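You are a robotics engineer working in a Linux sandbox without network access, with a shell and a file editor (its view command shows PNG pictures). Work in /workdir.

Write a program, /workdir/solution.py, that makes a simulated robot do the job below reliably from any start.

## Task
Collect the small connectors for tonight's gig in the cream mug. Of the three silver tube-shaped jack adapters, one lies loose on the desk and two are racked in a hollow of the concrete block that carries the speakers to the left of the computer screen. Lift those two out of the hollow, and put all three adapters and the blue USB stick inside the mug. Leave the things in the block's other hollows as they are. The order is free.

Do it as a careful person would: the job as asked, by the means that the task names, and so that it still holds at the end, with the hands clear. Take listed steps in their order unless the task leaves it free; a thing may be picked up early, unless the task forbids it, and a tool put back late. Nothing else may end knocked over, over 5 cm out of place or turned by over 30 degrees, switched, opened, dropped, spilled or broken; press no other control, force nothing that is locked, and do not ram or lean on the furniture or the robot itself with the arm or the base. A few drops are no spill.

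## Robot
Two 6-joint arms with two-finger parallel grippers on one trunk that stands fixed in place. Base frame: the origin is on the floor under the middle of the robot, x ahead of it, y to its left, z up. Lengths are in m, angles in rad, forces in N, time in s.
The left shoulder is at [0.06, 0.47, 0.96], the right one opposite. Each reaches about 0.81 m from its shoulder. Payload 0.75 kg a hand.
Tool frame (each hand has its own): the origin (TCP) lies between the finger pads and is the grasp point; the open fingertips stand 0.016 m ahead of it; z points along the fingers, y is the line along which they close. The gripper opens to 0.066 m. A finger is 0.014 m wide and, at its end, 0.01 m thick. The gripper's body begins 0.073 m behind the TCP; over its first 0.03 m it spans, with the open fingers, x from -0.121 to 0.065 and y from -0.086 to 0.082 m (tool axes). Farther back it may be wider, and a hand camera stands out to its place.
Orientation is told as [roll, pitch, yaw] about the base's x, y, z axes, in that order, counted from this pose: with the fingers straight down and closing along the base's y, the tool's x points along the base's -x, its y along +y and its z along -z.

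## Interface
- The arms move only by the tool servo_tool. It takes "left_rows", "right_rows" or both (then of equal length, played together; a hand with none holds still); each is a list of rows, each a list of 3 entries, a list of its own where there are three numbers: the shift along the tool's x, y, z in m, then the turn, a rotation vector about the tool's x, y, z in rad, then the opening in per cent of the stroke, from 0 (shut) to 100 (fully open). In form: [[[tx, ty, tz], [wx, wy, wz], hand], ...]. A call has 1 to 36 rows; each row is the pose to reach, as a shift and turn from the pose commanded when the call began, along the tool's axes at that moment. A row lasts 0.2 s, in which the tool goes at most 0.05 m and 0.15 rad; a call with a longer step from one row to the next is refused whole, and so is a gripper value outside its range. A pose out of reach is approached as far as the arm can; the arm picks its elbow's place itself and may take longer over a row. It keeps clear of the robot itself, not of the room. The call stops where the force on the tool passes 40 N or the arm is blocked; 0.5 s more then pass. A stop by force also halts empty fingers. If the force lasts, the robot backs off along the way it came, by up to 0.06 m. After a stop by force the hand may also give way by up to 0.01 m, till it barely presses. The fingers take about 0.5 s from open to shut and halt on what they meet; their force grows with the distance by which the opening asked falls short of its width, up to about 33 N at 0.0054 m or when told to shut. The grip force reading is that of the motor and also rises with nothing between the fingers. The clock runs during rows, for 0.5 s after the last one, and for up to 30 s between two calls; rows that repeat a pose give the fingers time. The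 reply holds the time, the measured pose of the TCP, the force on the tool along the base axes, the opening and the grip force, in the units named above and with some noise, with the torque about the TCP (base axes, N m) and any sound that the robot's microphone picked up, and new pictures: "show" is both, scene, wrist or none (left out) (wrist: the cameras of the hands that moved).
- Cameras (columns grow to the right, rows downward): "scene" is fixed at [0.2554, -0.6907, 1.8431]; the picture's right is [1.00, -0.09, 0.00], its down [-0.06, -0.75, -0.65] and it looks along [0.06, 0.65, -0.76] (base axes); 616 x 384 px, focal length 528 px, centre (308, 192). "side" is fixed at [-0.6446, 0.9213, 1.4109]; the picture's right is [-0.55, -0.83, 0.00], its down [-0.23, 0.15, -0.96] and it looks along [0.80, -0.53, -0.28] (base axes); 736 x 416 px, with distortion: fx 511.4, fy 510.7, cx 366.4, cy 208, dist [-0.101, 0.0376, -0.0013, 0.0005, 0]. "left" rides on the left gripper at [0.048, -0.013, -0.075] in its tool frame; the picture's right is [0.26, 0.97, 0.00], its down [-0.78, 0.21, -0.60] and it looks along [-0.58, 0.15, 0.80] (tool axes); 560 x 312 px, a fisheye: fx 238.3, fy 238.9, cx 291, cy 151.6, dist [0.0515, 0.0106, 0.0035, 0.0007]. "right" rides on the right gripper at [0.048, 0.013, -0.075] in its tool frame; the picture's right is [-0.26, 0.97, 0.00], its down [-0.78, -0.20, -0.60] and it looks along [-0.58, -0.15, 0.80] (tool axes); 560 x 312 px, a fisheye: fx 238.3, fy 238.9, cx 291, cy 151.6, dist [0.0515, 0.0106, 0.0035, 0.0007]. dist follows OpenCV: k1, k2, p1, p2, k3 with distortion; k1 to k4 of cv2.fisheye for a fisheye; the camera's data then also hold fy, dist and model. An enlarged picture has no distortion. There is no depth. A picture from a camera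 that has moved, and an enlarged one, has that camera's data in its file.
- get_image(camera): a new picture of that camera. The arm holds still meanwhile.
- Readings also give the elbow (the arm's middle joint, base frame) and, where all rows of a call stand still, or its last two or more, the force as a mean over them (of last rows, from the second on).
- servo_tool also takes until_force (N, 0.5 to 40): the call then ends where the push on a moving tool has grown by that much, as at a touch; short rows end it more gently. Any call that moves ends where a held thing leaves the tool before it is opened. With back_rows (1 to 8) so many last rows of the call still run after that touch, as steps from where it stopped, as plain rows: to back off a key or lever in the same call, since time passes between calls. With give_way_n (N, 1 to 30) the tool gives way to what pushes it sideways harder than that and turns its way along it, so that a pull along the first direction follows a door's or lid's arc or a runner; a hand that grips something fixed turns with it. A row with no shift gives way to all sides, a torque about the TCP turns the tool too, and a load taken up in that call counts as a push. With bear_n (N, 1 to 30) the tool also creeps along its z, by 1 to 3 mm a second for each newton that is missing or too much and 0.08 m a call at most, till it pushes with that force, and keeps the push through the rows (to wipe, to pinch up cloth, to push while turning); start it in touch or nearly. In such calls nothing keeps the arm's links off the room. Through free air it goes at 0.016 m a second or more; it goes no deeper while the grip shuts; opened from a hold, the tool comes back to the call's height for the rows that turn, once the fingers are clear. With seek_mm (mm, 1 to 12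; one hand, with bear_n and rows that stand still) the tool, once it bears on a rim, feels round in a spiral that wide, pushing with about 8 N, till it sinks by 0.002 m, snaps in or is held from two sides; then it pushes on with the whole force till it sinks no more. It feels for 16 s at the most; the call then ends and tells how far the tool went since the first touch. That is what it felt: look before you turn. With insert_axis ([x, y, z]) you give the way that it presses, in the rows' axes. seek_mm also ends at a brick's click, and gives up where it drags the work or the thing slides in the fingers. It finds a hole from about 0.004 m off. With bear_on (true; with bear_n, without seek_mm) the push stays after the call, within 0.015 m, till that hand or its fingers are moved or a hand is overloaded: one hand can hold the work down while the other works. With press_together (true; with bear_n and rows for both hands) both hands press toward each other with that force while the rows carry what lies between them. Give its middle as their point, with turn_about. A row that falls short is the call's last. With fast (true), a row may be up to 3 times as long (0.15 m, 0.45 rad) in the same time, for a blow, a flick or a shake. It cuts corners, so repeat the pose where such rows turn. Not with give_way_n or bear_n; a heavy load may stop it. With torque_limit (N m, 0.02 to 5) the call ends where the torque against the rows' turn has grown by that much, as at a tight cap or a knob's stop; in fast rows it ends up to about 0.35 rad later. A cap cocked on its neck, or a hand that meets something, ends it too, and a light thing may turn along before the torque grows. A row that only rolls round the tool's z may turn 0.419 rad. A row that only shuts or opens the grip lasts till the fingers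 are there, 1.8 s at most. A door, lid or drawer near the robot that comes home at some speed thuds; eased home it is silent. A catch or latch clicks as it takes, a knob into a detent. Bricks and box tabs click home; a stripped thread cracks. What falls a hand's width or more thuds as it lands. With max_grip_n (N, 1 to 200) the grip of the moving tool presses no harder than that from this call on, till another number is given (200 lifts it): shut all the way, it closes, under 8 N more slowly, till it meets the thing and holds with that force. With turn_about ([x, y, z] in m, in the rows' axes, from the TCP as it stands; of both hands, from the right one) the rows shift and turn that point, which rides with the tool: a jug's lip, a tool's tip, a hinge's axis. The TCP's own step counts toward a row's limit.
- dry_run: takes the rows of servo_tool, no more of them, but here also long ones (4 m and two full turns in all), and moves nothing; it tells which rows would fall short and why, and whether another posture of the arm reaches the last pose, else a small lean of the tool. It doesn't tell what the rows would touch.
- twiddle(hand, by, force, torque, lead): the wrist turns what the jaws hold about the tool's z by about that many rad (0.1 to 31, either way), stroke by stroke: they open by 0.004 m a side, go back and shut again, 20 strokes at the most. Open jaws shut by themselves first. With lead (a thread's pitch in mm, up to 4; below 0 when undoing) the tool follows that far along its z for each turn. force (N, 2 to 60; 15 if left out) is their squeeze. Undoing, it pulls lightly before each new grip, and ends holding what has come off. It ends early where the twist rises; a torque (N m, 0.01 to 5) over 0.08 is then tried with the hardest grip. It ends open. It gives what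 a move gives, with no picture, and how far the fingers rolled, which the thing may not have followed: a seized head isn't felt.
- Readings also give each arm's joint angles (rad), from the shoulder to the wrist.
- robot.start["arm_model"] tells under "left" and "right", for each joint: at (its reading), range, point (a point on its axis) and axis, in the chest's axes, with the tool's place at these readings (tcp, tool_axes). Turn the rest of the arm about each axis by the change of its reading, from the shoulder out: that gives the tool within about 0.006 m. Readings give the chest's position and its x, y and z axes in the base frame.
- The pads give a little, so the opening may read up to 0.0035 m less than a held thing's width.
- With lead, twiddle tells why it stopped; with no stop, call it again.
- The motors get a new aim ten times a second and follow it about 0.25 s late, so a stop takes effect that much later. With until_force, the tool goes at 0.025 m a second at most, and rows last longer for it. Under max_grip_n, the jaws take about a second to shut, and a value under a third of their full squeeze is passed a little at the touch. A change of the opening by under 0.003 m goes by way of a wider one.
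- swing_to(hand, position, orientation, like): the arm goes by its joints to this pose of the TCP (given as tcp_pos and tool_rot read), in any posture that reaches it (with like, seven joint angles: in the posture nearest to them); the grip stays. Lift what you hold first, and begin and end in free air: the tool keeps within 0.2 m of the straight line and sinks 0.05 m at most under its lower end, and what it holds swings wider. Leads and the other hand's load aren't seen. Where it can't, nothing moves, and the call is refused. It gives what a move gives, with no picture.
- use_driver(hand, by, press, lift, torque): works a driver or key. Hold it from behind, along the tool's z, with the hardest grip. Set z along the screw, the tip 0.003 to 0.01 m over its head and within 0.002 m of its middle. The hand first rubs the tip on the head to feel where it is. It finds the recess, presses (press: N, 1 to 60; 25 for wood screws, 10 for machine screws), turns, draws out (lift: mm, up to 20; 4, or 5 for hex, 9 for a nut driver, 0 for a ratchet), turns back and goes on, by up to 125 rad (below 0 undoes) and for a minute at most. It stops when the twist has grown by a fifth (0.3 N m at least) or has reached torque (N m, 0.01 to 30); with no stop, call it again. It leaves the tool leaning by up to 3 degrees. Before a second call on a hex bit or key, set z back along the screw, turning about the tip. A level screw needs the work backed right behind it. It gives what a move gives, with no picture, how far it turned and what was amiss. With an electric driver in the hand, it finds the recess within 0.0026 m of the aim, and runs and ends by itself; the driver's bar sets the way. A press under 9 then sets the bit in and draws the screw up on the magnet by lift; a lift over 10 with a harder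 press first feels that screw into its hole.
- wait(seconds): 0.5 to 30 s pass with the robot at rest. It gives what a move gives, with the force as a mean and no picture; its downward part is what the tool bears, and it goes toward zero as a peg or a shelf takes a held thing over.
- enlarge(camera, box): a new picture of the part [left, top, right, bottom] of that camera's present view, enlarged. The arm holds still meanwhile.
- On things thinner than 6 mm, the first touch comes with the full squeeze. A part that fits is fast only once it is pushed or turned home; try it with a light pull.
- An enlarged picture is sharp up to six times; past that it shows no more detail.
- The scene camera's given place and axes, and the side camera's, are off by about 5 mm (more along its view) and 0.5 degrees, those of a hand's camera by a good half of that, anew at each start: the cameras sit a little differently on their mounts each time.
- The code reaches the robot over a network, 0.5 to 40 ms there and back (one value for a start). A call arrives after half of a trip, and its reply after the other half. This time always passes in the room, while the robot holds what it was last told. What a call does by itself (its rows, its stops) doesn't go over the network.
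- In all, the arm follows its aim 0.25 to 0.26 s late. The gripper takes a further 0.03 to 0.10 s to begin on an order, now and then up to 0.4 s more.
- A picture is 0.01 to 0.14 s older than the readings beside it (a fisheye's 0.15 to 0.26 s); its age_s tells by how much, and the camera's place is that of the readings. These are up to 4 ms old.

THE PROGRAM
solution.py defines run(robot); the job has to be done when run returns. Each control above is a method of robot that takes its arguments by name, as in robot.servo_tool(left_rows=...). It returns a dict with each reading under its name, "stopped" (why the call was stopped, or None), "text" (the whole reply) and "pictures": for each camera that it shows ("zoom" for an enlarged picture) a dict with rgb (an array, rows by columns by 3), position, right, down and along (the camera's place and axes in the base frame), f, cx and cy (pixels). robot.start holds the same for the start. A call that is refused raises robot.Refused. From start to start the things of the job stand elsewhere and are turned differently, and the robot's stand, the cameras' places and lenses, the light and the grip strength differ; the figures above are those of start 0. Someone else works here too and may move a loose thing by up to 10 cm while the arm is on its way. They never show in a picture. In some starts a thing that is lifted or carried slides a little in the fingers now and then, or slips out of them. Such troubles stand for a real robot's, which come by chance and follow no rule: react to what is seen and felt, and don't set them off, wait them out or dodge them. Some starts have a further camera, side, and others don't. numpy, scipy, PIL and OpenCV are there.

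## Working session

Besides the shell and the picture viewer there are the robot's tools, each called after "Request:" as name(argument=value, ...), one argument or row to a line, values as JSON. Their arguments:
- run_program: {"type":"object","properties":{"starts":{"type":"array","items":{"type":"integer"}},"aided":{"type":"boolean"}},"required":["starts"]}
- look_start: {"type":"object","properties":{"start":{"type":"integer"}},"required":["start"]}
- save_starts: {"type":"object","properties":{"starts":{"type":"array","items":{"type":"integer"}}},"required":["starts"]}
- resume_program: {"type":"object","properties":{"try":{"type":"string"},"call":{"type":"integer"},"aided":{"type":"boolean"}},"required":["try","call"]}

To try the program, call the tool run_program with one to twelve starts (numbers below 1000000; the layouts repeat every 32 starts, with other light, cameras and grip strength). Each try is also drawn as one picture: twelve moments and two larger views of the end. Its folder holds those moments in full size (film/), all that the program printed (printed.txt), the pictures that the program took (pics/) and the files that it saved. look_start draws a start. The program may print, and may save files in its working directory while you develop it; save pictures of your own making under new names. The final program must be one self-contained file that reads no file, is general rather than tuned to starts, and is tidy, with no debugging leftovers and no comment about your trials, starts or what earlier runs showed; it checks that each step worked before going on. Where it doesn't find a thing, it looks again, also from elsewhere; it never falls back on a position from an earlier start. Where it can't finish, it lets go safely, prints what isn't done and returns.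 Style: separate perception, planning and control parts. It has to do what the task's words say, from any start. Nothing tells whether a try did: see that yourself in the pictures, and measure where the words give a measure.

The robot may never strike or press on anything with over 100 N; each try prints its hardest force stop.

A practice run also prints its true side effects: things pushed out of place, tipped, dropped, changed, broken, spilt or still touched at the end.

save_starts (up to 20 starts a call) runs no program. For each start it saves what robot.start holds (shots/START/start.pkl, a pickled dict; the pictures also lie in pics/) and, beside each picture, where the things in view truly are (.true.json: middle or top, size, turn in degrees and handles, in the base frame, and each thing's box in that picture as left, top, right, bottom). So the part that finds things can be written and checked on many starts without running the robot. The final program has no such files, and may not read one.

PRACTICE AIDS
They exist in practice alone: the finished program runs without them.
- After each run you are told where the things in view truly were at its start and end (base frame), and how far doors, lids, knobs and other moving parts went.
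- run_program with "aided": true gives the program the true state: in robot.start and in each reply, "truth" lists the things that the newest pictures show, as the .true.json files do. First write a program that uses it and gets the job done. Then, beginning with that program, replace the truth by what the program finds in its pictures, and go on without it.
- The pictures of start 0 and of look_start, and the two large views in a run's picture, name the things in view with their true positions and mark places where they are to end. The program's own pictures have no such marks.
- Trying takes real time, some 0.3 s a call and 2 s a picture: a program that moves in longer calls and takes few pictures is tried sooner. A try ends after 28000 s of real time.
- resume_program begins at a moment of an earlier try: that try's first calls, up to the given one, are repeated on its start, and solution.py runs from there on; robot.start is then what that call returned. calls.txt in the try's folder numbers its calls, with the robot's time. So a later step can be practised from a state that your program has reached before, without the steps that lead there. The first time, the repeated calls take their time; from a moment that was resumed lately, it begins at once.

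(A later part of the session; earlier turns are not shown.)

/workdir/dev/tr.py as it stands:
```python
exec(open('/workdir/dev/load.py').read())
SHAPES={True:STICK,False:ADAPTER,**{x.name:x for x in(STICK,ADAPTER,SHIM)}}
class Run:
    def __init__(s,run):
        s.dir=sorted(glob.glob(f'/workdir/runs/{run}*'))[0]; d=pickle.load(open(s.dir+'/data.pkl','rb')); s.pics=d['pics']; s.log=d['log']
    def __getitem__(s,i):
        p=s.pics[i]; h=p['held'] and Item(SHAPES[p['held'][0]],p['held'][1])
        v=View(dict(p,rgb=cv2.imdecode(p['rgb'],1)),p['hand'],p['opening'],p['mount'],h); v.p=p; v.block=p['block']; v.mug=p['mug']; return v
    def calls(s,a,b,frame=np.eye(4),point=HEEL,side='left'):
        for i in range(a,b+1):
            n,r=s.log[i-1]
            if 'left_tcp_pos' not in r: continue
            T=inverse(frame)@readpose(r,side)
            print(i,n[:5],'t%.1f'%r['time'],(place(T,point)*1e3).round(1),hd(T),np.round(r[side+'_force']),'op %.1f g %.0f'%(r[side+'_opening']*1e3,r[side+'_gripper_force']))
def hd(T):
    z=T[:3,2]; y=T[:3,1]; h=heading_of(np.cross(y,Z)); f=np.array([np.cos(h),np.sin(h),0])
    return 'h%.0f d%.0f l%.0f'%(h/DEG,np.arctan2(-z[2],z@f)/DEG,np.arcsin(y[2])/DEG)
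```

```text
truly, at the start (base frame, m): jack adapter middle [0.642, 0.283, 1.0], turned -58.0 degrees; mug middle [0.399, -0.004, 0.847], turned -4.0 degrees; jack adapter middle [0.664, 0.25, 1.0], turned -60.0 degrees; jack adapter middle [0.474, 0.13, 0.806], turned -90.0 degrees; usb stick middle [0.546, 0.07, 0.804], turned -90.0 degrees; ctrl key middle [0.44, -0.289, 0.807], slid to -0.0 (shut 0.0, open 0.002); fn key middle [0.439, -0.313, 0.807], slid to -0.0 (shut 0.0, open 0.002); piano g 2 key middle [0.392, -0.142, 0.73], turned to -0.0 degrees (shut 0.0, open 3.0); piano f 2 key middle [0.391, -0.119, 0.73], turned to -0.0 degrees (shut 0.0, open 3.0); shift key middle [0.458, -0.299, 0.809], slid to -0.0 (shut 0.0, open 0.002); piano a 2 key middle [0.392, -0.167, 0.73], turned to -0.0 degrees (shut 0.0, open 3.0); piano e 2 key middle [0.392, -0.096, 0.73], turned to -0.0 degrees (shut 0.0, open 3.0); piano b 2 key middle [0.391, -0.19, 0.73], turned to -0.0 degrees (shut 0.0, open 3.0); piano d 2 key middle [0.393, -0.072, 0.731], turned to -0.0 degrees (shut 0.0, open 3.0); caps key middle [0.476, -0.295, 0.81], slid to -0.0 (shut 0.0, open 0.002); piano c 3 key middle [0.392, -0.213, 0.73], turned to -0.0 degrees (shut 0.0, open 3.0)
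truly, at the end (base frame, m): jack adapter middle [0.362, -0.005, 0.824], turned 179.0 degrees; mug middle [0.399, -0.004, 0.847], turned -4.0 degrees; jack adapter middle [0.373, -0.002, 0.813], turned -120.0 degrees; jack adapter middle [0.388, -0.001, 0.812], turned -146.0 degrees; usb stick middle [0.392, 0.008, 0.824], turned -136.0 degrees; recorder check button middle [0.564, 0.278, 0.875], slid to -0.0 (shut 0.0, open 0.002); recorder play button middle [0.568, 0.26, 0.875], slid to -0.0 (shut 0.0, open 0.002); recorder record button middle [0.572, 0.242, 0.875], slid to -0.0 (shut 0.0, open 0.002); portable recorder middle [0.588, 0.283, 0.848], turned -78.0 degrees; pocket tuner middle [0.711, 0.176, 1.013], turned -59.0 degrees; left key middle [0.433, -0.561, 0.807], slid to -0.0 (shut 0.0, open 0.002); ctrl key middle [0.434, -0.529, 0.807], slid to -0.0 (shut 0.0, open 0.002); down key middle [0.432, -0.58, 0.807], slid to -0.0 (shut 0.0, open 0.002); right key middle [0.432, -0.599, 0.807], slid to -0.0 (shut 0.0, open 0.002); menu key middle [0.434, -0.499, 0.807], slid to -0.0 (shut 0.0, open 0.002); alt key middle [0.435, -0.475, 0.807], slid to -0.0 (shut 0.0, open 0.002)
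truly, parts that move: ctrl key slides from 0 (shut) to 2 (open) mm: -0 at the start, -0 to -0 on the way, -0 at the end; fn key slides from 0 (shut) to 2 (open) mm: -0 at the start, -0 to -0 on the way, -0 at the end; piano g 2 key turns from 0 (shut) to 3 (open) degrees: -0 at the start, -0 to -0 on the way, -0 at the end; piano f 2 key turns from 0 (shut) to 3 (open) degrees: -0 at the start, -0 to -0 on the way, -0 at the end; shift key slides from 0 (shut) to 2 (open) mm: -0 at the start, -0 to -0 on the way, -0 at the end; piano a 2 key turns from 0 (shut) to 3 (open) degrees: -0 at the start, -0 to -0 on the way, -0 at the end; piano e 2 key turns from 0 (shut) to 3 (open) degrees: -0 at the start, -0 to -0 on the way, -0 at the end; piano b 2 key turns from 0 (shut) to 3 (open) degrees: -0 at the start, -0 to -0 on the way, -0 at the end
A jack adapter is in the mug.
A jack adapter is in the mug.
A jack adapter is in the mug.
A USB stick is in the mug.
All four connectors are in the mug.

start 372: the program ran to its end; ended at 448 s after 241 calls; force stops 0; side effects: none; picture: runs/078_start372/film.png
truly, at the start (base frame, m): jack adapter middle [0.742, 0.383, 1.0], turned -58.0 degrees; mug middle [0.556, 0.077, 0.847], turned 113.0 degrees; jack adapter middle [0.764, 0.35, 1.0], turned -60.0 degrees; jack adapter middle [0.574, 0.23, 0.806], turned -90.0 degrees; usb stick middle [0.646, 0.17, 0.804], turned -90.0 degrees; down key middle [0.532, -0.48, 0.807], slid to -0.0 (shut 0.0, open 0.002); left key middle [0.533, -0.461, 0.807], slid to -0.0 (shut 0.0, open 0.002); right key middle [0.532, -0.499, 0.807], slid to -0.0 (shut 0.0, open 0.002); ctrl key middle [0.534, -0.429, 0.807], slid to -0.0 (shut 0.0, open 0.002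); pad 0 key middle [0.531, -0.531, 0.807], slid to -0.0 (shut 0.0, open 0.002); menu key middle [0.534, -0.399, 0.807], slid to -0.0 (shut 0.0, open 0.002); pad dot key middle [0.53, -0.559, 0.807], slid to -0.0 (shut 0.0, open 0.002); up key middle [0.55, -0.48, 0.809], slid to -0.0 (shut 0.0, open 0.002); alt key middle [0.535, -0.375, 0.807], slid to -0.0 (shut 0.0, open 0.002); shift key middle [0.552, -0.427, 0.809], slid to -0.0 (shut 0.0, open 0.002); pad 1 key middle [0.549, -0.522, 0.809], slid to -0.0 (shut 0.0, open 0.002)
truly, at the end (base frame, m): jack adapter middle [0.548, 0.042, 0.812], turned -133.0 degrees; mug middle [0.549, 0.073, 0.847], turned 118.0 degrees; jack adapter middle [0.57, 0.069, 0.812], turned 45.0 degrees; jack adapter middle [0.565, 0.046, 0.819], turned -43.0 degrees; usb stick middle [0.562, 0.061, 0.822], turned -105.0 degrees; recorder record button middle [0.672, 0.342, 0.875], slid to -0.0 (shut 0.0, open 0.002); recorder play button middle [0.668, 0.36, 0.875], slid to -0.0 (shut 0.0, open 0.002); piano c 2 key middle [0.492, 0.052, 0.73], turned to -0.0 degrees (shut 0.0, open 3.0); piano d 2 key middle [0.493, 0.028, 0.731], turned to -0.0 degrees (shut 0.0, open 3.0)
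truly, parts that move: down key slides from 0 (shut) to 2 (open) mm: -0 at the start, -0 to -0 on the way, -0 at the end; left key slides from 0 (shut) to 2 (open) mm: -0 at the start, -0 to -0 on the way, -0 at the end; right key slides from 0 (shut) to 2 (open) mm: -0 at the start, -0 to -0 on the way, -0 at the end; ctrl key slides from 0 (shut) to 2 (open) mm: -0 at the start, -0 to -0 on the way, -0 at the end; pad 0 key slides from 0 (shut) to 2 (open) mm: -0 at the start, -0 to -0 on the way, -0 at the end; menu key slides from 0 (shut) to 2 (open) mm: -0 at the start, -0 to -0 on the way, -0 at the end; pad dot key slides from 0 (shut) to 2 (open) mm: -0 at the start, -0 to -0 on the way, -0 at the end; up key slides from 0 (shut) to 2 (open) mm: -0 at the start, -0 to -0 on the way, -0 at the end
A jack adapter is in the mug.
A jack adapter is in the mug.
A jack adapter is in the mug.
A USB stick is in the mug.
All four connectors are in the mug.

start 373: the program ran to its end; ended at 399 s after 220 calls; force stops 0; side effects: none; picture: runs/078_start373/film.png
truly, at the start (base frame, m): mug middle [0.403, -0.078, 0.847], turned 169.0 degrees; jack adapter middle [0.614, 0.25, 1.0], turned -60.0 degrees; jack adapter middle [0.424, 0.13, 0.806], turned -90.0 degrees; usb stick middle [0.496, 0.07, 0.804], turned -90.0 degrees; ctrl key middle [0.39, -0.289, 0.807], slid to -0.0 (shut 0.0, open 0.002); shift key middle [0.408, -0.299, 0.809], slid to -0.0 (shut 0.0, open 0.002); fn key middle [0.389, -0.313, 0.807], slid to -0.0 (shut 0.0, open 0.002); caps key middle [0.426, -0.295, 0.81], slid to -0.0 (shut 0.0, open 0.002); floor lamp switch middle [0.535, 0.93, 0.991], turned to 24.0 degrees (shut 0.0, open 24.0); tab key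 middle [0.444, -0.293, 0.812], slid to -0.0 (shut 0.0, open 0.002); alt key middle [0.389, -0.336, 0.807], slid to -0.0 (shut 0.0, open 0.002); z key middle [0.407, -0.329, 0.809], slid to -0.0 (shut 0.0, open 0.002); a key middle [0.425, -0.321, 0.81], slid to -0.0 (shut 0.0, open 0.002); tick key middle [0.462, -0.289, 0.814], slid to -0.0 (shut 0.0, open 0.002); interface mute button middle [0.524, -0.165, 0.836], slid to -0.0 (shut 0.0, open 0.002); q key middle [0.443, -0.316, 0.812], slid to -0.0 (shut 0.0, open 0.002)
truly, at the end (base frame, m): mug middle [0.403, -0.078, 0.847], turned 169.0 degrees; jack adapter middle [0.414, -0.09, 0.812], turned 88.0 degrees; jack adapter middle [0.425, -0.081, 0.819], turned 23.0 degrees; usb stick middle [0.435, -0.072, 0.816], turned 1.0 degrees; recorder new button middle [0.51, 0.296, 0.875], slid to -0.0 (shut 0.0, open 0.002); recorder check button middle [0.514, 0.278, 0.875], slid to -0.0 (shut 0.0, open 0.002); recorder power button middle [0.506, 0.314, 0.875], slid to -0.0 (shut 0.0, open 0.002); recorder play button middle [0.518, 0.26, 0.875], slid to -0.0 (shut 0.0, open 0.002); recorder record button middle [0.522, 0.242, 0.875], slid to -0.0 (shut 0.0, open 0.002); portable recorder middle [0.538, 0.283, 0.848], turned -78.0 degrees; pocket tuner middle [0.661, 0.176, 1.013], turned -59.0 degrees; left key middle [0.383, -0.561, 0.807], slid to -0.0 (shut 0.0, open 0.002); down key middle [0.382, -0.58, 0.807], slid to -0.0 (shut 0.0, open 0.002); ctrl key middle [0.383, -0.529, 0.807], slid to -0.0 (shut 0.0, open 0.002); right key middle [0.382, -0.599, 0.807], slid to -0.0 (shut 0.0, open 0.002); menu key middle [0.384, -0.499, 0.807], slid to -0.0 (shut 0.0, open 0.002)
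truly, parts that move: ctrl key slides from 0 (shut) to 2 (open) mm: -0 at the start, -0 to -0 on the way, -0 at the end; shift key slides from 0 (shut) to 2 (open) mm: -0 at the start, -0 to -0 on the way, -0 at the end; fn key slides from 0 (shut) to 2 (open) mm: -0 at the start, -0 to -0 on the way, -0 at the end; caps key slides from 0 (shut) to 2 (open) mm: -0 at the start, -0 to -0 on the way, -0 at the end; floor lamp switch turns from 0 (shut) to 24 (open) degrees: 24 at the start, 24 to 24 on the way, 24 at the end; tab key slides from 0 (shut) to 2 (open) mm: -0 at the start, -0 to -0 on the way, -0 at the end; alt key slides from 0 (shut) to 2 (open) mm: -0 at the start, -0 to -0 on the way, -0 at the end; z key slides from 0 (shut) to 2 (open) mm: -0 at the start, -0 to -0 on the way, -0 at the end
A jack adapter is in the mug.
A jack adapter is in the mug.
A jack adapter is in the mug.
A USB stick is in the mug.
All four connectors are in the mug.
```

```bash
cd /workdir; awk '{print $1,$2,$4}' runs/078_start368/calls.txt | sed -n 125,215p | tr '\n' ';'; ls runs/078_start368/pics | sort -n | grep png | tr '\n' ' '; cat src/30_desk.py
```

```text
125 232.9 servo_tool;126 234.0 servo_tool;127 234.1 get_image;128 237.2 enlarge;129 250.7 servo_tool;130 251.8 servo_tool;131 251.8 get_image;132 255.6 enlarge;133 257.3 enlarge;134 261.5 servo_tool;135 262.6 servo_tool;136 262.7 get_image;137 266.2 enlarge;138 272.2 servo_tool;139 273.3 servo_tool;140 273.3 get_image;141 276.7 enlarge;142 287.4 servo_tool;143 288.5 servo_tool;144 288.5 get_image;145 292.7 enlarge;146 294.4 enlarge;147 298.7 servo_tool;148 299.8 servo_tool;149 299.8 get_image;150 303.3 enlarge;151 310.1 servo_tool;152 311.2 servo_tool;153 311.2 get_image;154 315.4 enlarge;155 331.6 servo_tool;156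 332.7 servo_tool;157 332.7 get_image;158 335.8 enlarge;159 337.2 enlarge;160 341.2 servo_tool;161 342.3 servo_tool;162 342.3 get_image;163 345.1 enlarge;164 350.5 servo_tool;165 351.6 servo_tool;166 351.6 get_image;167 354.6 enlarge;168 368.6 servo_tool;169 369.7 servo_tool;170 369.7 get_image;171 372.1 enlarge;172 382.3 servo_tool;173 383.6 servo_tool;174 383.6 get_image;175 385.8 servo_tool;176 387.9 servo_tool;177 387.9 get_image;178 390.6 servo_tool;179 390.6 get_image;180 392.7 servo_tool;181 394.2 servo_tool;182 395.7 servo_tool;183 397.2 servo_tool;184 398.7 servo_tool;185 400.2 servo_tool;186 401.6 servo_tool;187 402.9 servo_tool;188 404.4 servo_tool;189 406.1 servo_tool;190 406.1 get_image;191 407.8 servo_tool;192 409.1 servo_tool;193 411.8 servo_tool;194 415.9 servo_tool;195 415.9 get_image;196 418.3 servo_tool;197 419.9 servo_tool;198 421.4 servo_tool;199 421.4 get_image;200 423.3 servo_tool;201 424.8 servo_tool;202 426.3 servo_tool;203 428.6 servo_tool;204 429.9 servo_tool;205 431.8 servo_tool;206 433.1 servo_tool;207 438.0 servo_tool;208 439.9 servo_tool;209 439.9 get_image;210 451.2 servo_tool;211 451.2 get_image;212 452.4 servo_tool;213 454.7 servo_tool;214 454.8 get_image;215 454.9 enlarge;000_left.png 000_right.png 000_scene.png 000_side.png 009_left.png 010_zoom.png 013_zoom.png 017_left.png 022_left.png 025_left.png 028_left.png 031_left.png 032_zoom.png 035_left.png 036_zoom.png 038_left.png 039_zoom.png 043_left.png 048_left.png 050_left.png 061_left.png 063_left.png 072_left.png 075_left.png 076_zoom.png 079_left.png 080_zoom.png 082_left.png 083_zoom.png 087_left.png 092_left.png 103_left.png 105_left.png 116_left.png 119_left.png 120_zoom.png 122_left.png 123_zoom.png 125_left.png 126_zoom.png 131_left.png 132_zoom.png 135_left.png 139_left.png 143_left.png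 144_zoom.png 146_zoom.png 149_left.png 150_zoom.png 154_left.png 155_zoom.png 159_left.png 160_zoom.png 161_zoom.png 164_left.png 165_zoom.png 169_left.png 170_zoom.png 174_left.png 175_zoom.png 176_zoom.png 179_left.png 180_zoom.png 184_left.png 185_zoom.png 189_left.png 190_zoom.png 191_zoom.png 194_left.png 195_zoom.png 199_left.png 200_zoom.png 204_left.png 205_zoom.png 208_left.png 211_left.png 214_left.png 225_left.png 231_left.png 235_left.png 246_left.png 248_left.png 251_left.png 252_zoom.png 254_left.png 255_zoom.png 257_left.png 258_zoom.png 263_left.png 264_zoom.png 267_left.png 268_zoom.png 272_left.png 273_zoom.png 274_zoom.png 277_left.png 278_zoom.png 282_left.png 283_zoom.png 286_left.png 287_zoom.png 291_left.png 292_zoom.png 293_zoom.png 296_left.png 297_zoom.png 301_left.png 302_zoom.png 305_left.png 306_zoom.png 309_left.png 312_left.png 315_left.png 316_zoom.png 318_left.png 319_zoom.png 321_left.png 322_zoom.png 326_left.png 327_zoom.png 328_zoom.png 331_left.png 332_zoom.png 336_left.png 337_zoom.png 338_zoom.png 341_left.png 342_zoom.png 345_left.png 346_zoom.png 349_left.png 350_zoom.png 354_left.png 355_zoom.png 358_left.png 359_zoom.png 363_left.png 364_zoom.png 365_zoom.png 368_left.png 369_zoom.png 372_left.png 375_left.png 377_left.png 

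# --- the things on the desk --------------------------------------------------

def top_view(view, middle, reach, cell):
    """The picture laid on a level plane: the places, their colours and which of them it shows."""
    steps = span(-reach, reach, cell)
    places = (middle + lattice(steps, steps, [0])).reshape(len(steps), -1, 3)
    pixels = view.pixels(places)
    return places, view.colours(pixels), view.shows(pixels)


def coolness(colours):
    """Blue against red. The wood of the desk is the warmest thing, in light and in shade."""
    return np.log((colours[..., 2] + 10) / (colours[..., 0] + 10))


def ramp(values, low, high):
    return np.clip((values - low) / (high - low), 0, 1).astype(np.float32)


def mean_under(kernel, values, seen, least=0.6):
    """The mean of the seen values under a kernel; it sinks where too few are seen."""
    kernel = (kernel / kernel.sum()).astype(np.float32)
    sums = cv2.filter2D(np.dstack([values * seen, seen]).astype(np.float32), -1, kernel, borderType=cv2.BORDER_CONSTANT)
    return sums[..., 0] / np.maximum(sums[..., 1], least)


def narrow_parts(image, width):
    """What rises above its surroundings in an image and is less than so many cells wide."""
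    size = int(width / 2) * 2 + 1
    return image - cv2.morphologyEx(image, cv2.MORPH_OPEN, np.ones((size, size), np.uint8))


def busyness(colours, seen, cell):
    """The relative change of colour per millimetre at the edges round each cell."""
    slopes = np.gradient(cv2.GaussianBlur(np.log(colours + 10), (0, 0), 0.0004 / cell), 1000 * cell, axis=(0, 1))
    steepness = np.sqrt(np.square(slopes).sum(0).mean(-1)) * cv2.erode(seen.astype(np.uint8), None)
    disc = cv2.getStructuringElement(cv2.MORPH_ELLIPSE, (int(0.009 / cell) | 1,) * 2)
    return cv2.morphologyEx(steepness, cv2.MORPH_CLOSE, disc)


def creaminess(colours, wood):
    red, green, blue = np.moveaxis(colours, -1, 0)
    return ramp(coolness(colours) - wood, 0.25, 0.6) * ramp(green, 90, 190) * (red > blue)


def connector_looks(shape, colours, seen, cell, known):
    """For each cell of a top view, how like a body, a plug and the bare desk it looks.

    Where the thing is known to be, a paler blue will do for the stick, since glare washes
    it out, and sharp edges will do for an adapter, since it mirrors the desk.
    """
    cool = coolness(colours)
    wood = np.percentile(cool[seen], 10)
    smooth = cv2.GaussianBlur(np.where(seen, cool, 2), (0, 0), 0.001 / cell)
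    ground = smooth - narrow_parts(smooth, 0.026 / cell)
    blue = ramp(cool - wood, 0.6, 1.0) if known and shape.blue else ramp(cool - wood, 1.2, 1.6)
    odd = ramp(cool - ground, 0.1, 0.35)
    bare = 1 - np.maximum(odd, ramp(ground - wood, 0.45, 0.7))
    if shape.blue:
        dark = ramp(narrow_parts(-np.log(colours[..., 1] + 10), 0.04 / cell), 0.3, 0.7)
        return blue, (odd + dark) / 2 * (1 - blue), bare
    other = np.maximum(blue, ramp(cool - wood, 0.4, 0.7) * ramp(colours[..., 1], 170, 210))
    other = cv2.dilate(other - narrow_parts(other, 0.004 / cell), np.ones((int(0.004 / cell) | 1,) * 2, np.uint8))
    metal = odd * (1 - other)
    if known:
        busy = ramp(busyness(colours, seen, cell), 0.035, 0.1)
        metal, bare = 0.4 * metal + 0.6 * busy, 0.4 * bare + 0.6 * (1 - busy)
    return metal, metal, bare


def find_connectors(view, shape, spot, reach, cell, headings=None, count=1):
    """Connectors that lie within reach of a point of the desk: (merit, connector), best first."""
    known = headings is not None
    headings = headings if known else span(0, 350, 10) * DEG
    margin, middle = 0.044, spot + shape.height / 2 * Z
    places, colours, seen = top_view(view, middle, reach + margin, cell)
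    if seen.mean() < 0.05:
        raise Setback("that part of the desk is out of the camera's sight")
    body_look, plug_look, bare = connector_looks(shape, colours, seen, cell, known)
    steps, sight = span(-margin, margin, cell), middle - view.camera[:3, 3]
    ray = np.outer(span(-0.3, 0.3, 0.15) * shape.height, sight / sight[2])
    rays = lattice(steps, steps, [0]).reshape(len(steps), -1, 1, 3) + ray
    merits = []
    for heading in headings:
        local = rays @ turn(heading * Z) + shape.length / 2 * X
        body, plug = (box_distance(local, *box).min(-1) for box in shape.parts())
        thick, thin = mean_under(body < 0, body_look, seen), mean_under((plug < 0) & (body > 0), plug_look, seen)
        fill = 0.85 * thick + 0.15 * thin if shape.blue else np.sqrt(np.maximum(thick * thin, 0))
        outside, (along, across, _) = np.minimum(body, plug), np.moveaxis(local[:, :, 2], -1, 0)
        sides = (along < 0, along > shape.length, across > 0, across < 0)
        taken = [mean_under((outside > 0.002) & (outside < 0.008) & side, 1 - bare, seen, 0.3) for side in sides]
        merits.append(fill - 0.5 * np.mean(taken[2:], 0) - 0.5 * np.max(taken, 0))
    merit, best_heading = np.max(merits, 0), np.argmax(merits, 0)
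    merit[np.abs(places - spot)[..., :2].max(-1) > reach] = -1
    found = []
    for _ in range(count):
        best = np.unravel_index(merit.argmax(), merit.shape)
        lying = level_pose(places[best], headings[best_heading[best]]) @ pose(-shape.length / 2 * X)
        found.append((merit[best], Item(shape, lying)))
        merit[np.linalg.norm(places - places[best], axis=-1) < 0.04] = -1
    return found


def grain_heading(view, connector):
    """The connector's heading, from the way that its edges and glints run."""
    places, colours, seen = top_view(view, connector.middle(), 0.032, 0.0005)
    local = place(inverse(connector.pose), places)
    near = np.min([box_distance(local, *box) for box in connector.shape.parts()], 0) < 0.003
    near &= cv2.erode(seen.astype(np.uint8), np.ones((7, 7), np.uint8)) > 0
    slope_x, slope_y = np.gradient(cv2.GaussianBlur(np.log(colours + 10), (0, 0), 1), axis=(0, 1))
    rough = heading_of(connector.pose[:3, 0])
    slopes = ((slope_y - 1j * slope_x) * np.exp(-1j * rough))[near]
    return rough + np.angle((slopes ** 2)[np.abs(slopes.imag) < 0.6 * np.abs(slopes.real)].sum()) / 2


def find_again(view, shape, spot, reach, heading):
    """A connector whose place and heading are roughly known, found closely: (merit, connector)."""
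    _, rough = find_connectors(view, shape, spot, reach, 0.0007, heading + span(-20, 20, 8) * DEG)[0]
    foot = rough.middle() - shape.height / 2 * Z
    return find_connectors(view, shape, foot, 0.006, 0.0007, [grain_heading(view, rough)])[0]


def with_plug(view, stick):
    """The stick, turned end for end if the outline of its plug shows better that way."""
    _, (low, high) = stick.shape.parts()
    corners = [(low[0] + 0.003, low[1], high[2]), (high[0], low[1], high[2]), high, (low[0] + 0.003, high[1], high[2])]
    sides = [np.linspace(*ends, 8)[1:-1] for ends in zip(corners, corners[1:])]
    shifts = lattice(span(-0.005, 0.005, 0.0005), span(-0.003, 0.003, 0.0005), [0])
    gap = max(1.0, 0.0006 * view.focal[0] / np.linalg.norm(stick.middle() - view.camera[:3, 3]))

    def support(option):
        curves = [view.pixels(place(option.pose, side + shifts[:, None])) for side in sides]
        return np.prod([edge_support(view, [curve], gap) for curve in curves], 0).max()

    return max(stick, Item(stick.shape, stick.pose @ level_pose(low[0] * X, np.pi)), key=support)


def mug_edges(camera):
    """The edge of a mug's bore and its silhouette, as a camera sees them; all in the mug's frame."""
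    facing, half = heading_of(camera), np.arccos(min(MUG_RADIUS / np.hypot(*camera[:2]), 1))

    def arc(radius, height, first, last):
        angle = facing + np.linspace(first, last, int(abs(last - first) / 0.13) + 2)
        return np.column_stack([radius * np.cos(angle), radius * np.sin(angle), height + 0 * angle])

    lip = MUG_HEIGHT - 0.002
    top, foot = arc(MUG_RADIUS, lip, half, 2 * np.pi - half), arc(MUG_RADIUS, 0.003, -half, half)
    wall = [foot, np.linspace(top[-1], foot[0], 10), np.linspace(foot[-1], top[0], 10)]
    return [arc(MUG_BORE, lip, 2 * np.pi, 0), top] + (wall if half > 0.7 else [])


def fit_mug(view, guess):
    """The mug's pose from its edges, and the merit of the fit, which sinks if the rim is hidden."""
    camera, rim = place(inverse(guess), view.camera[:3, 3]), pose(MUG_HEIGHT * Z)
    edges = mug_edges(camera)

    def outline(view, change):
        return [view.pixels(place(guess @ rim @ nudge(np.r_[change, 0]) @ inverse(rim), edge)) for edge in edges]

    reaches = np.array([0.006, 0.005, 0.0035, 0.0025, 0.0015, 0.001]) / np.linalg.norm(camera - MUG_HEIGHT * Z)
    change, merit = fit_outline([view], outline, [0.008, 0.008, 0.012, 0.04, 0.04], reaches, rising_step)
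    return shifted(guess, change[:3]), merit * min(view.shows(outline(view, change)[0]).mean() / 0.5, 1)


def find_mug(view, spot, reach, slack=0.016):
    """The upright mug within reach of a point of the desk, whose level may be off by slack, and the fit's merit."""
    cell, fits = 0.0015, []
    steps = span(-0.048, 0.048, cell)
    radius = np.hypot(*np.meshgrid(steps, steps))
    above = max(view.camera[2, 3] - spot[2] - MUG_HEIGHT, 0.05)
    for rise in np.linspace(-slack, slack, int(20 * slack / above) + 2):
        places, colours, seen = top_view(view, spot + (MUG_HEIGHT + rise) * Z, reach + 0.048, cell)
        if seen.mean() < 0.05:
            continue
        cream = creaminess(colours, np.percentile(coolness(colours[seen]), 10))
        rim, outside, inside = (mean_under((radius > low) & (radius < high), cream, seen) for low, high in
                                ((MUG_BORE, MUG_RADIUS), (MUG_RADIUS + 0.002, 0.047), (0.026, MUG_BORE - 0.002)))
        score = (rim - 0.5 * (outside + inside)) * (np.abs(places - spot)[..., :2].max(-1) <= reach)
        best = np.unravel_index(score.argmax(), score.shape)
        fits.append(fit_mug(view, pose(places[best] - MUG_HEIGHT * Z)))
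    return max(fits, key=lambda fit: fit[1], default=(None, 0))


def with_handle(view, mug):
    """The mug's pose, turned to where the picture shows its handle or cannot show it."""
    body, covered = place(mug, MUG_OUTLINE * [1.05, 1.05, 1]), np.zeros(view.rgb.shape[:2], np.uint8)
    cv2.fillConvexPoly(covered, cv2.convexHull(view.pixels(body).astype(np.int32)), 255)
    turned = [level_pose(mug[:3, 3], heading) for heading in np.arange(0, 360, 3) * DEG]
    pixels = view.pixels(np.array([place(option, HANDLE_LOOP) for option in turned]))
    seen, colours = view.shows(pixels) & (view.colours(pixels, covered) == 0), view.colours(pixels)
    cream = creaminess(colours, np.percentile(coolness(colours), 10))
    score = np.where(seen, cream, 0.3).mean(1)
    return turned[np.argmax(sum(np.roll(score, shift) for shift in range(-2, 3)))]
```

View /workdir/runs/078_start368/film.png

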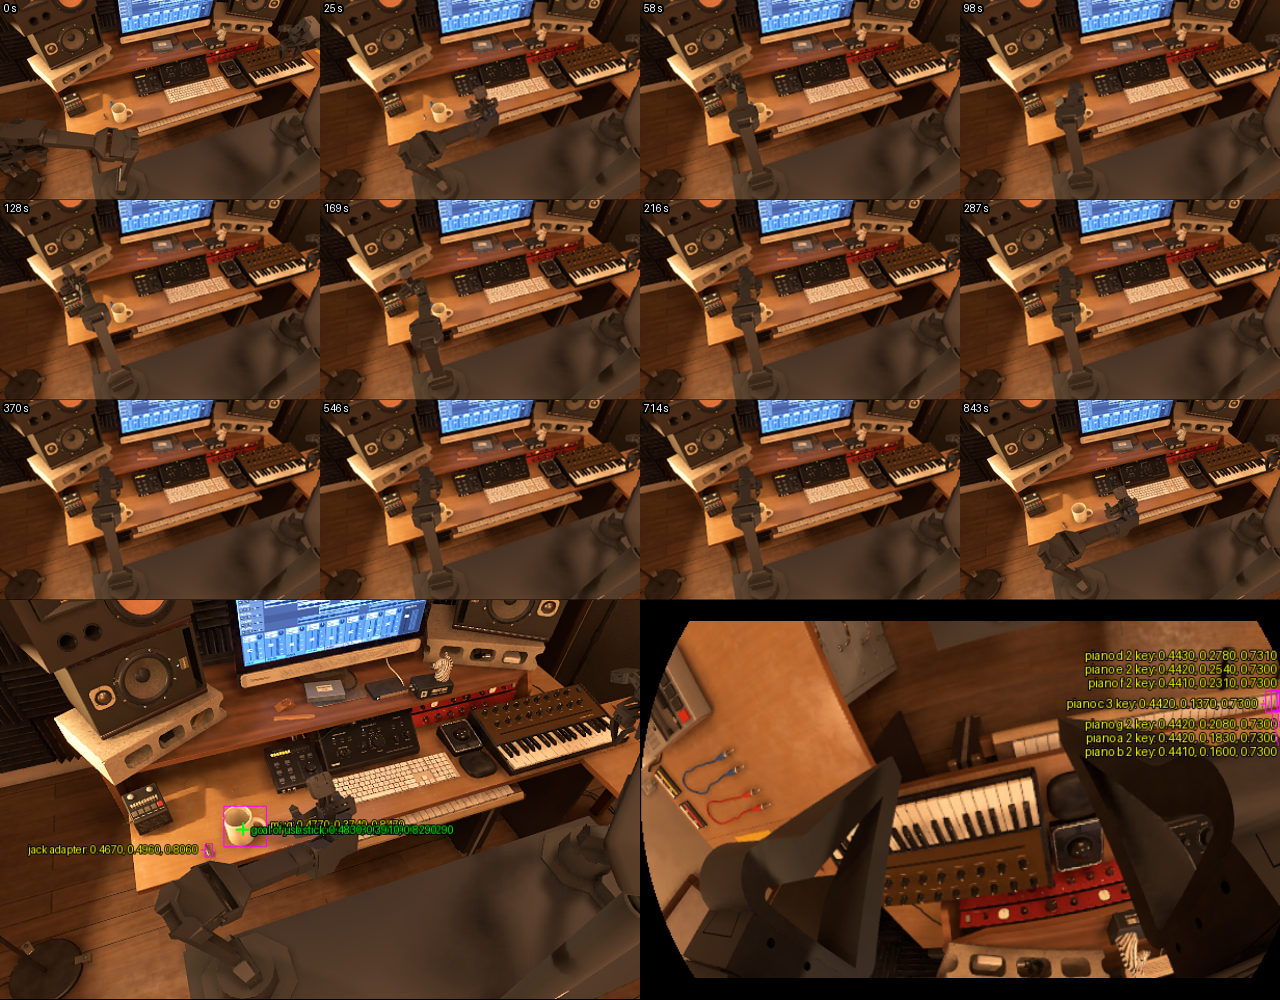

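```bash
cd /workdir && ls && wc -l src/*.py && cat dev/mc.py
```

```text
dev
mk.sh
mont.py
pics
runs
shots
solution.py
src
start0
summ.py
tmp
   331 src/10_geometry.py
   172 src/20_camera.py
   113 src/25_block.py
   195 src/30_desk.py
    82 src/35_shim.py
   476 src/40_planning.py
   210 src/50_control.py
   605 src/60_job.py
  2184 total
# mc.py N out : desk planner under random moves of adapter, stick or mug
exec(open('/workdir/dev/tr.py').read())
import multiprocessing as mp
def scene(n):
    T=[t for f in glob.glob(f'/workdir/shots/{n}/pics/*.true.json') for t in json.load(open(f))['things']]
    m=[t for t in T if t['name']=='mug'][0]
    u=[t for t in T if t['name']=='usb stick']; j=[t for t in T if t['name']=='jack adapter' and t['centre'][2]<.9]
    c=np.array(u[0]['centre'])-[.496,.07,.804] if u else np.array(j[0]['centre'])-[.424,.13,.806]
    c=np.r_[(c[:2]/.05).round()*.05,0]; R=Room(trueblock(c))
    R.mug=level_pose(np.r_[m['centre'][:2],.8],m['yaw']*DEG)@pose(-.019*X); return c,R
SC={n:scene(n) for n in range(32)}
def case(seed):
    rng=np.random.default_rng(seed)
    while True:
        n=int(rng.integers(32)); c,R0=SC[n]; R=Room(R0.block); R.mug=R0.mug
        K=[Item(ADAPTER,pose(c+[.424-.024,.13,.8057])),Item(STICK,pose(c+[.496-.026,.07,.8045]))]
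        w=int(rng.integers(3)); a=rng.uniform(0,2*np.pi); d=rng.uniform(.05,.1)*np.array([np.cos(a),np.sin(a),0])
        if w<2: K[w]=Item(K[w].shape,shifted(K[w].pose,d))
        else: R.mug=shifted(R.mug,d)
        rim=place(R.mug,circle(.04,.05))
        if min(min(R.from_mug(k.points()).min(),R.from_furniture(k.points()).min()) for k in K)<.005: continue
        loc=place(inverse(R.frame),np.vstack([k.points() for k in K]+[rim]))
        if loc[:,0].min()<DESK_CORNER[0] or loc[:,1].max()>DESK_CORNER[1] or R.from_furniture(rim).min()<.005: continue
        if np.linalg.norm(K[0].middle()-K[1].middle())<.04: continue
        return n,w,d,R,K
def attempt(R,k):
    t=time.process_time()
    try:
        g=plan_desk_grasp(R,k); T=k.pose@g.tool; gap=g.gap; y=g.tool[:3,1]
        lean=abs(np.arcsin(y[2]))/DEG; skew=np.arctan2(abs(y[0]),abs(y[1]))/DEG
        s='%s sk%.0f o%.0f gap%.0f'%(hd(T),skew,g.opening*1e3,g.gap*1e3)
        if g.opening<STROKE:
            held=as_held(k,T,.012); hand=np.vstack([hand_points(k.shape.width+RELEASE_PLAY),held.points()]); plan_release(R,hand,held,joint_angles(T))
    except Setback as e: s=str(e); gap=-1; lean=skew=0
    return dict(gap=gap,s=s,lean=lean,skew=skew,t=time.process_time()-t)
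def one(seed):
    n,w,d,R,K=case(seed); out=[]
    for i,k in enumerate(K):
        if w<2 and i!=w: continue
        o=attempt(R,k); o.update(k='ju'[i],at=(place(inverse(R.frame),k.middle())[:2]*1e3).round(),mug=np.linalg.norm((k.middle()-R.mug[:3,3])[:2]))
        if poor(o):
            F=Room(R.block); F.mug=shifted(R.mug,.035*unit((R.mug[:3,3]-k.middle())*[1,1,0])); o['alt']=attempt(F,k)
        out.append(o)
    return seed,n,'jum'[w],(d[:2]*1e3).round(),out
def poor(o): return o['gap']<.005 or o['lean']>9 or o['skew']>35
if __name__=='__main__':
    with mp.Pool(2) as p: r=p.map(one,range(int(sys.argv[1])),4)
    pickle.dump(r,open(sys.argv[2],'wb'))
    print('fail',np.mean([any(o['gap']<0 for o in x[4]) for x in r]),'poor',np.mean([any(map(poor,x[4])) for x in r]))
    for x in r:
        for o in x[4]:
            if poor(o): print(*x[:4],o['k'],o['s'][:40],o['at'],'mug %.0f'%(o['mug']*1e3),'| slid:',o['alt']['s'][:34])
```

```bash
cd /workdir && ls src && cat runs/078_start368/printed.txt | head -50; ls runs/078_start368
```

```text
10_geometry.py
20_camera.py
25_block.py
30_desk.py
35_shim.py
40_planning.py
50_control.py
60_job.py
A jack adapter is in the mug.
A jack adapter is in the mug.
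Setback: the jack adapter is not where it was
Setback: the hand has no room at the jack adapter
Setback: the hand has no room at the jack adapter
Setback: the hand has no room at the jack adapter
Setback: the hand has no room at the jack adapter
A USB stick is in the mug.
Setback: the hand has no room at the jack adapter
Setback: the hand has no room at the jack adapter
Setback: the hand has no room at the jack adapter
Setback: the hand has no room at the jack adapter
Setback: the hand has no room at the jack adapter
Setback: the hand has no room at the jack adapter
Setback: the hand has no room at the jack adapter
Setback: the hand has no room at the jack adapter
Setback: the hand has no room at the jack adapter
Setback: the hand has no room at the jack adapter
Not seen to go into the mug: 1 x jack adapter.
calls.txt
film
film.png
pics
printed.txt
solution.py
```

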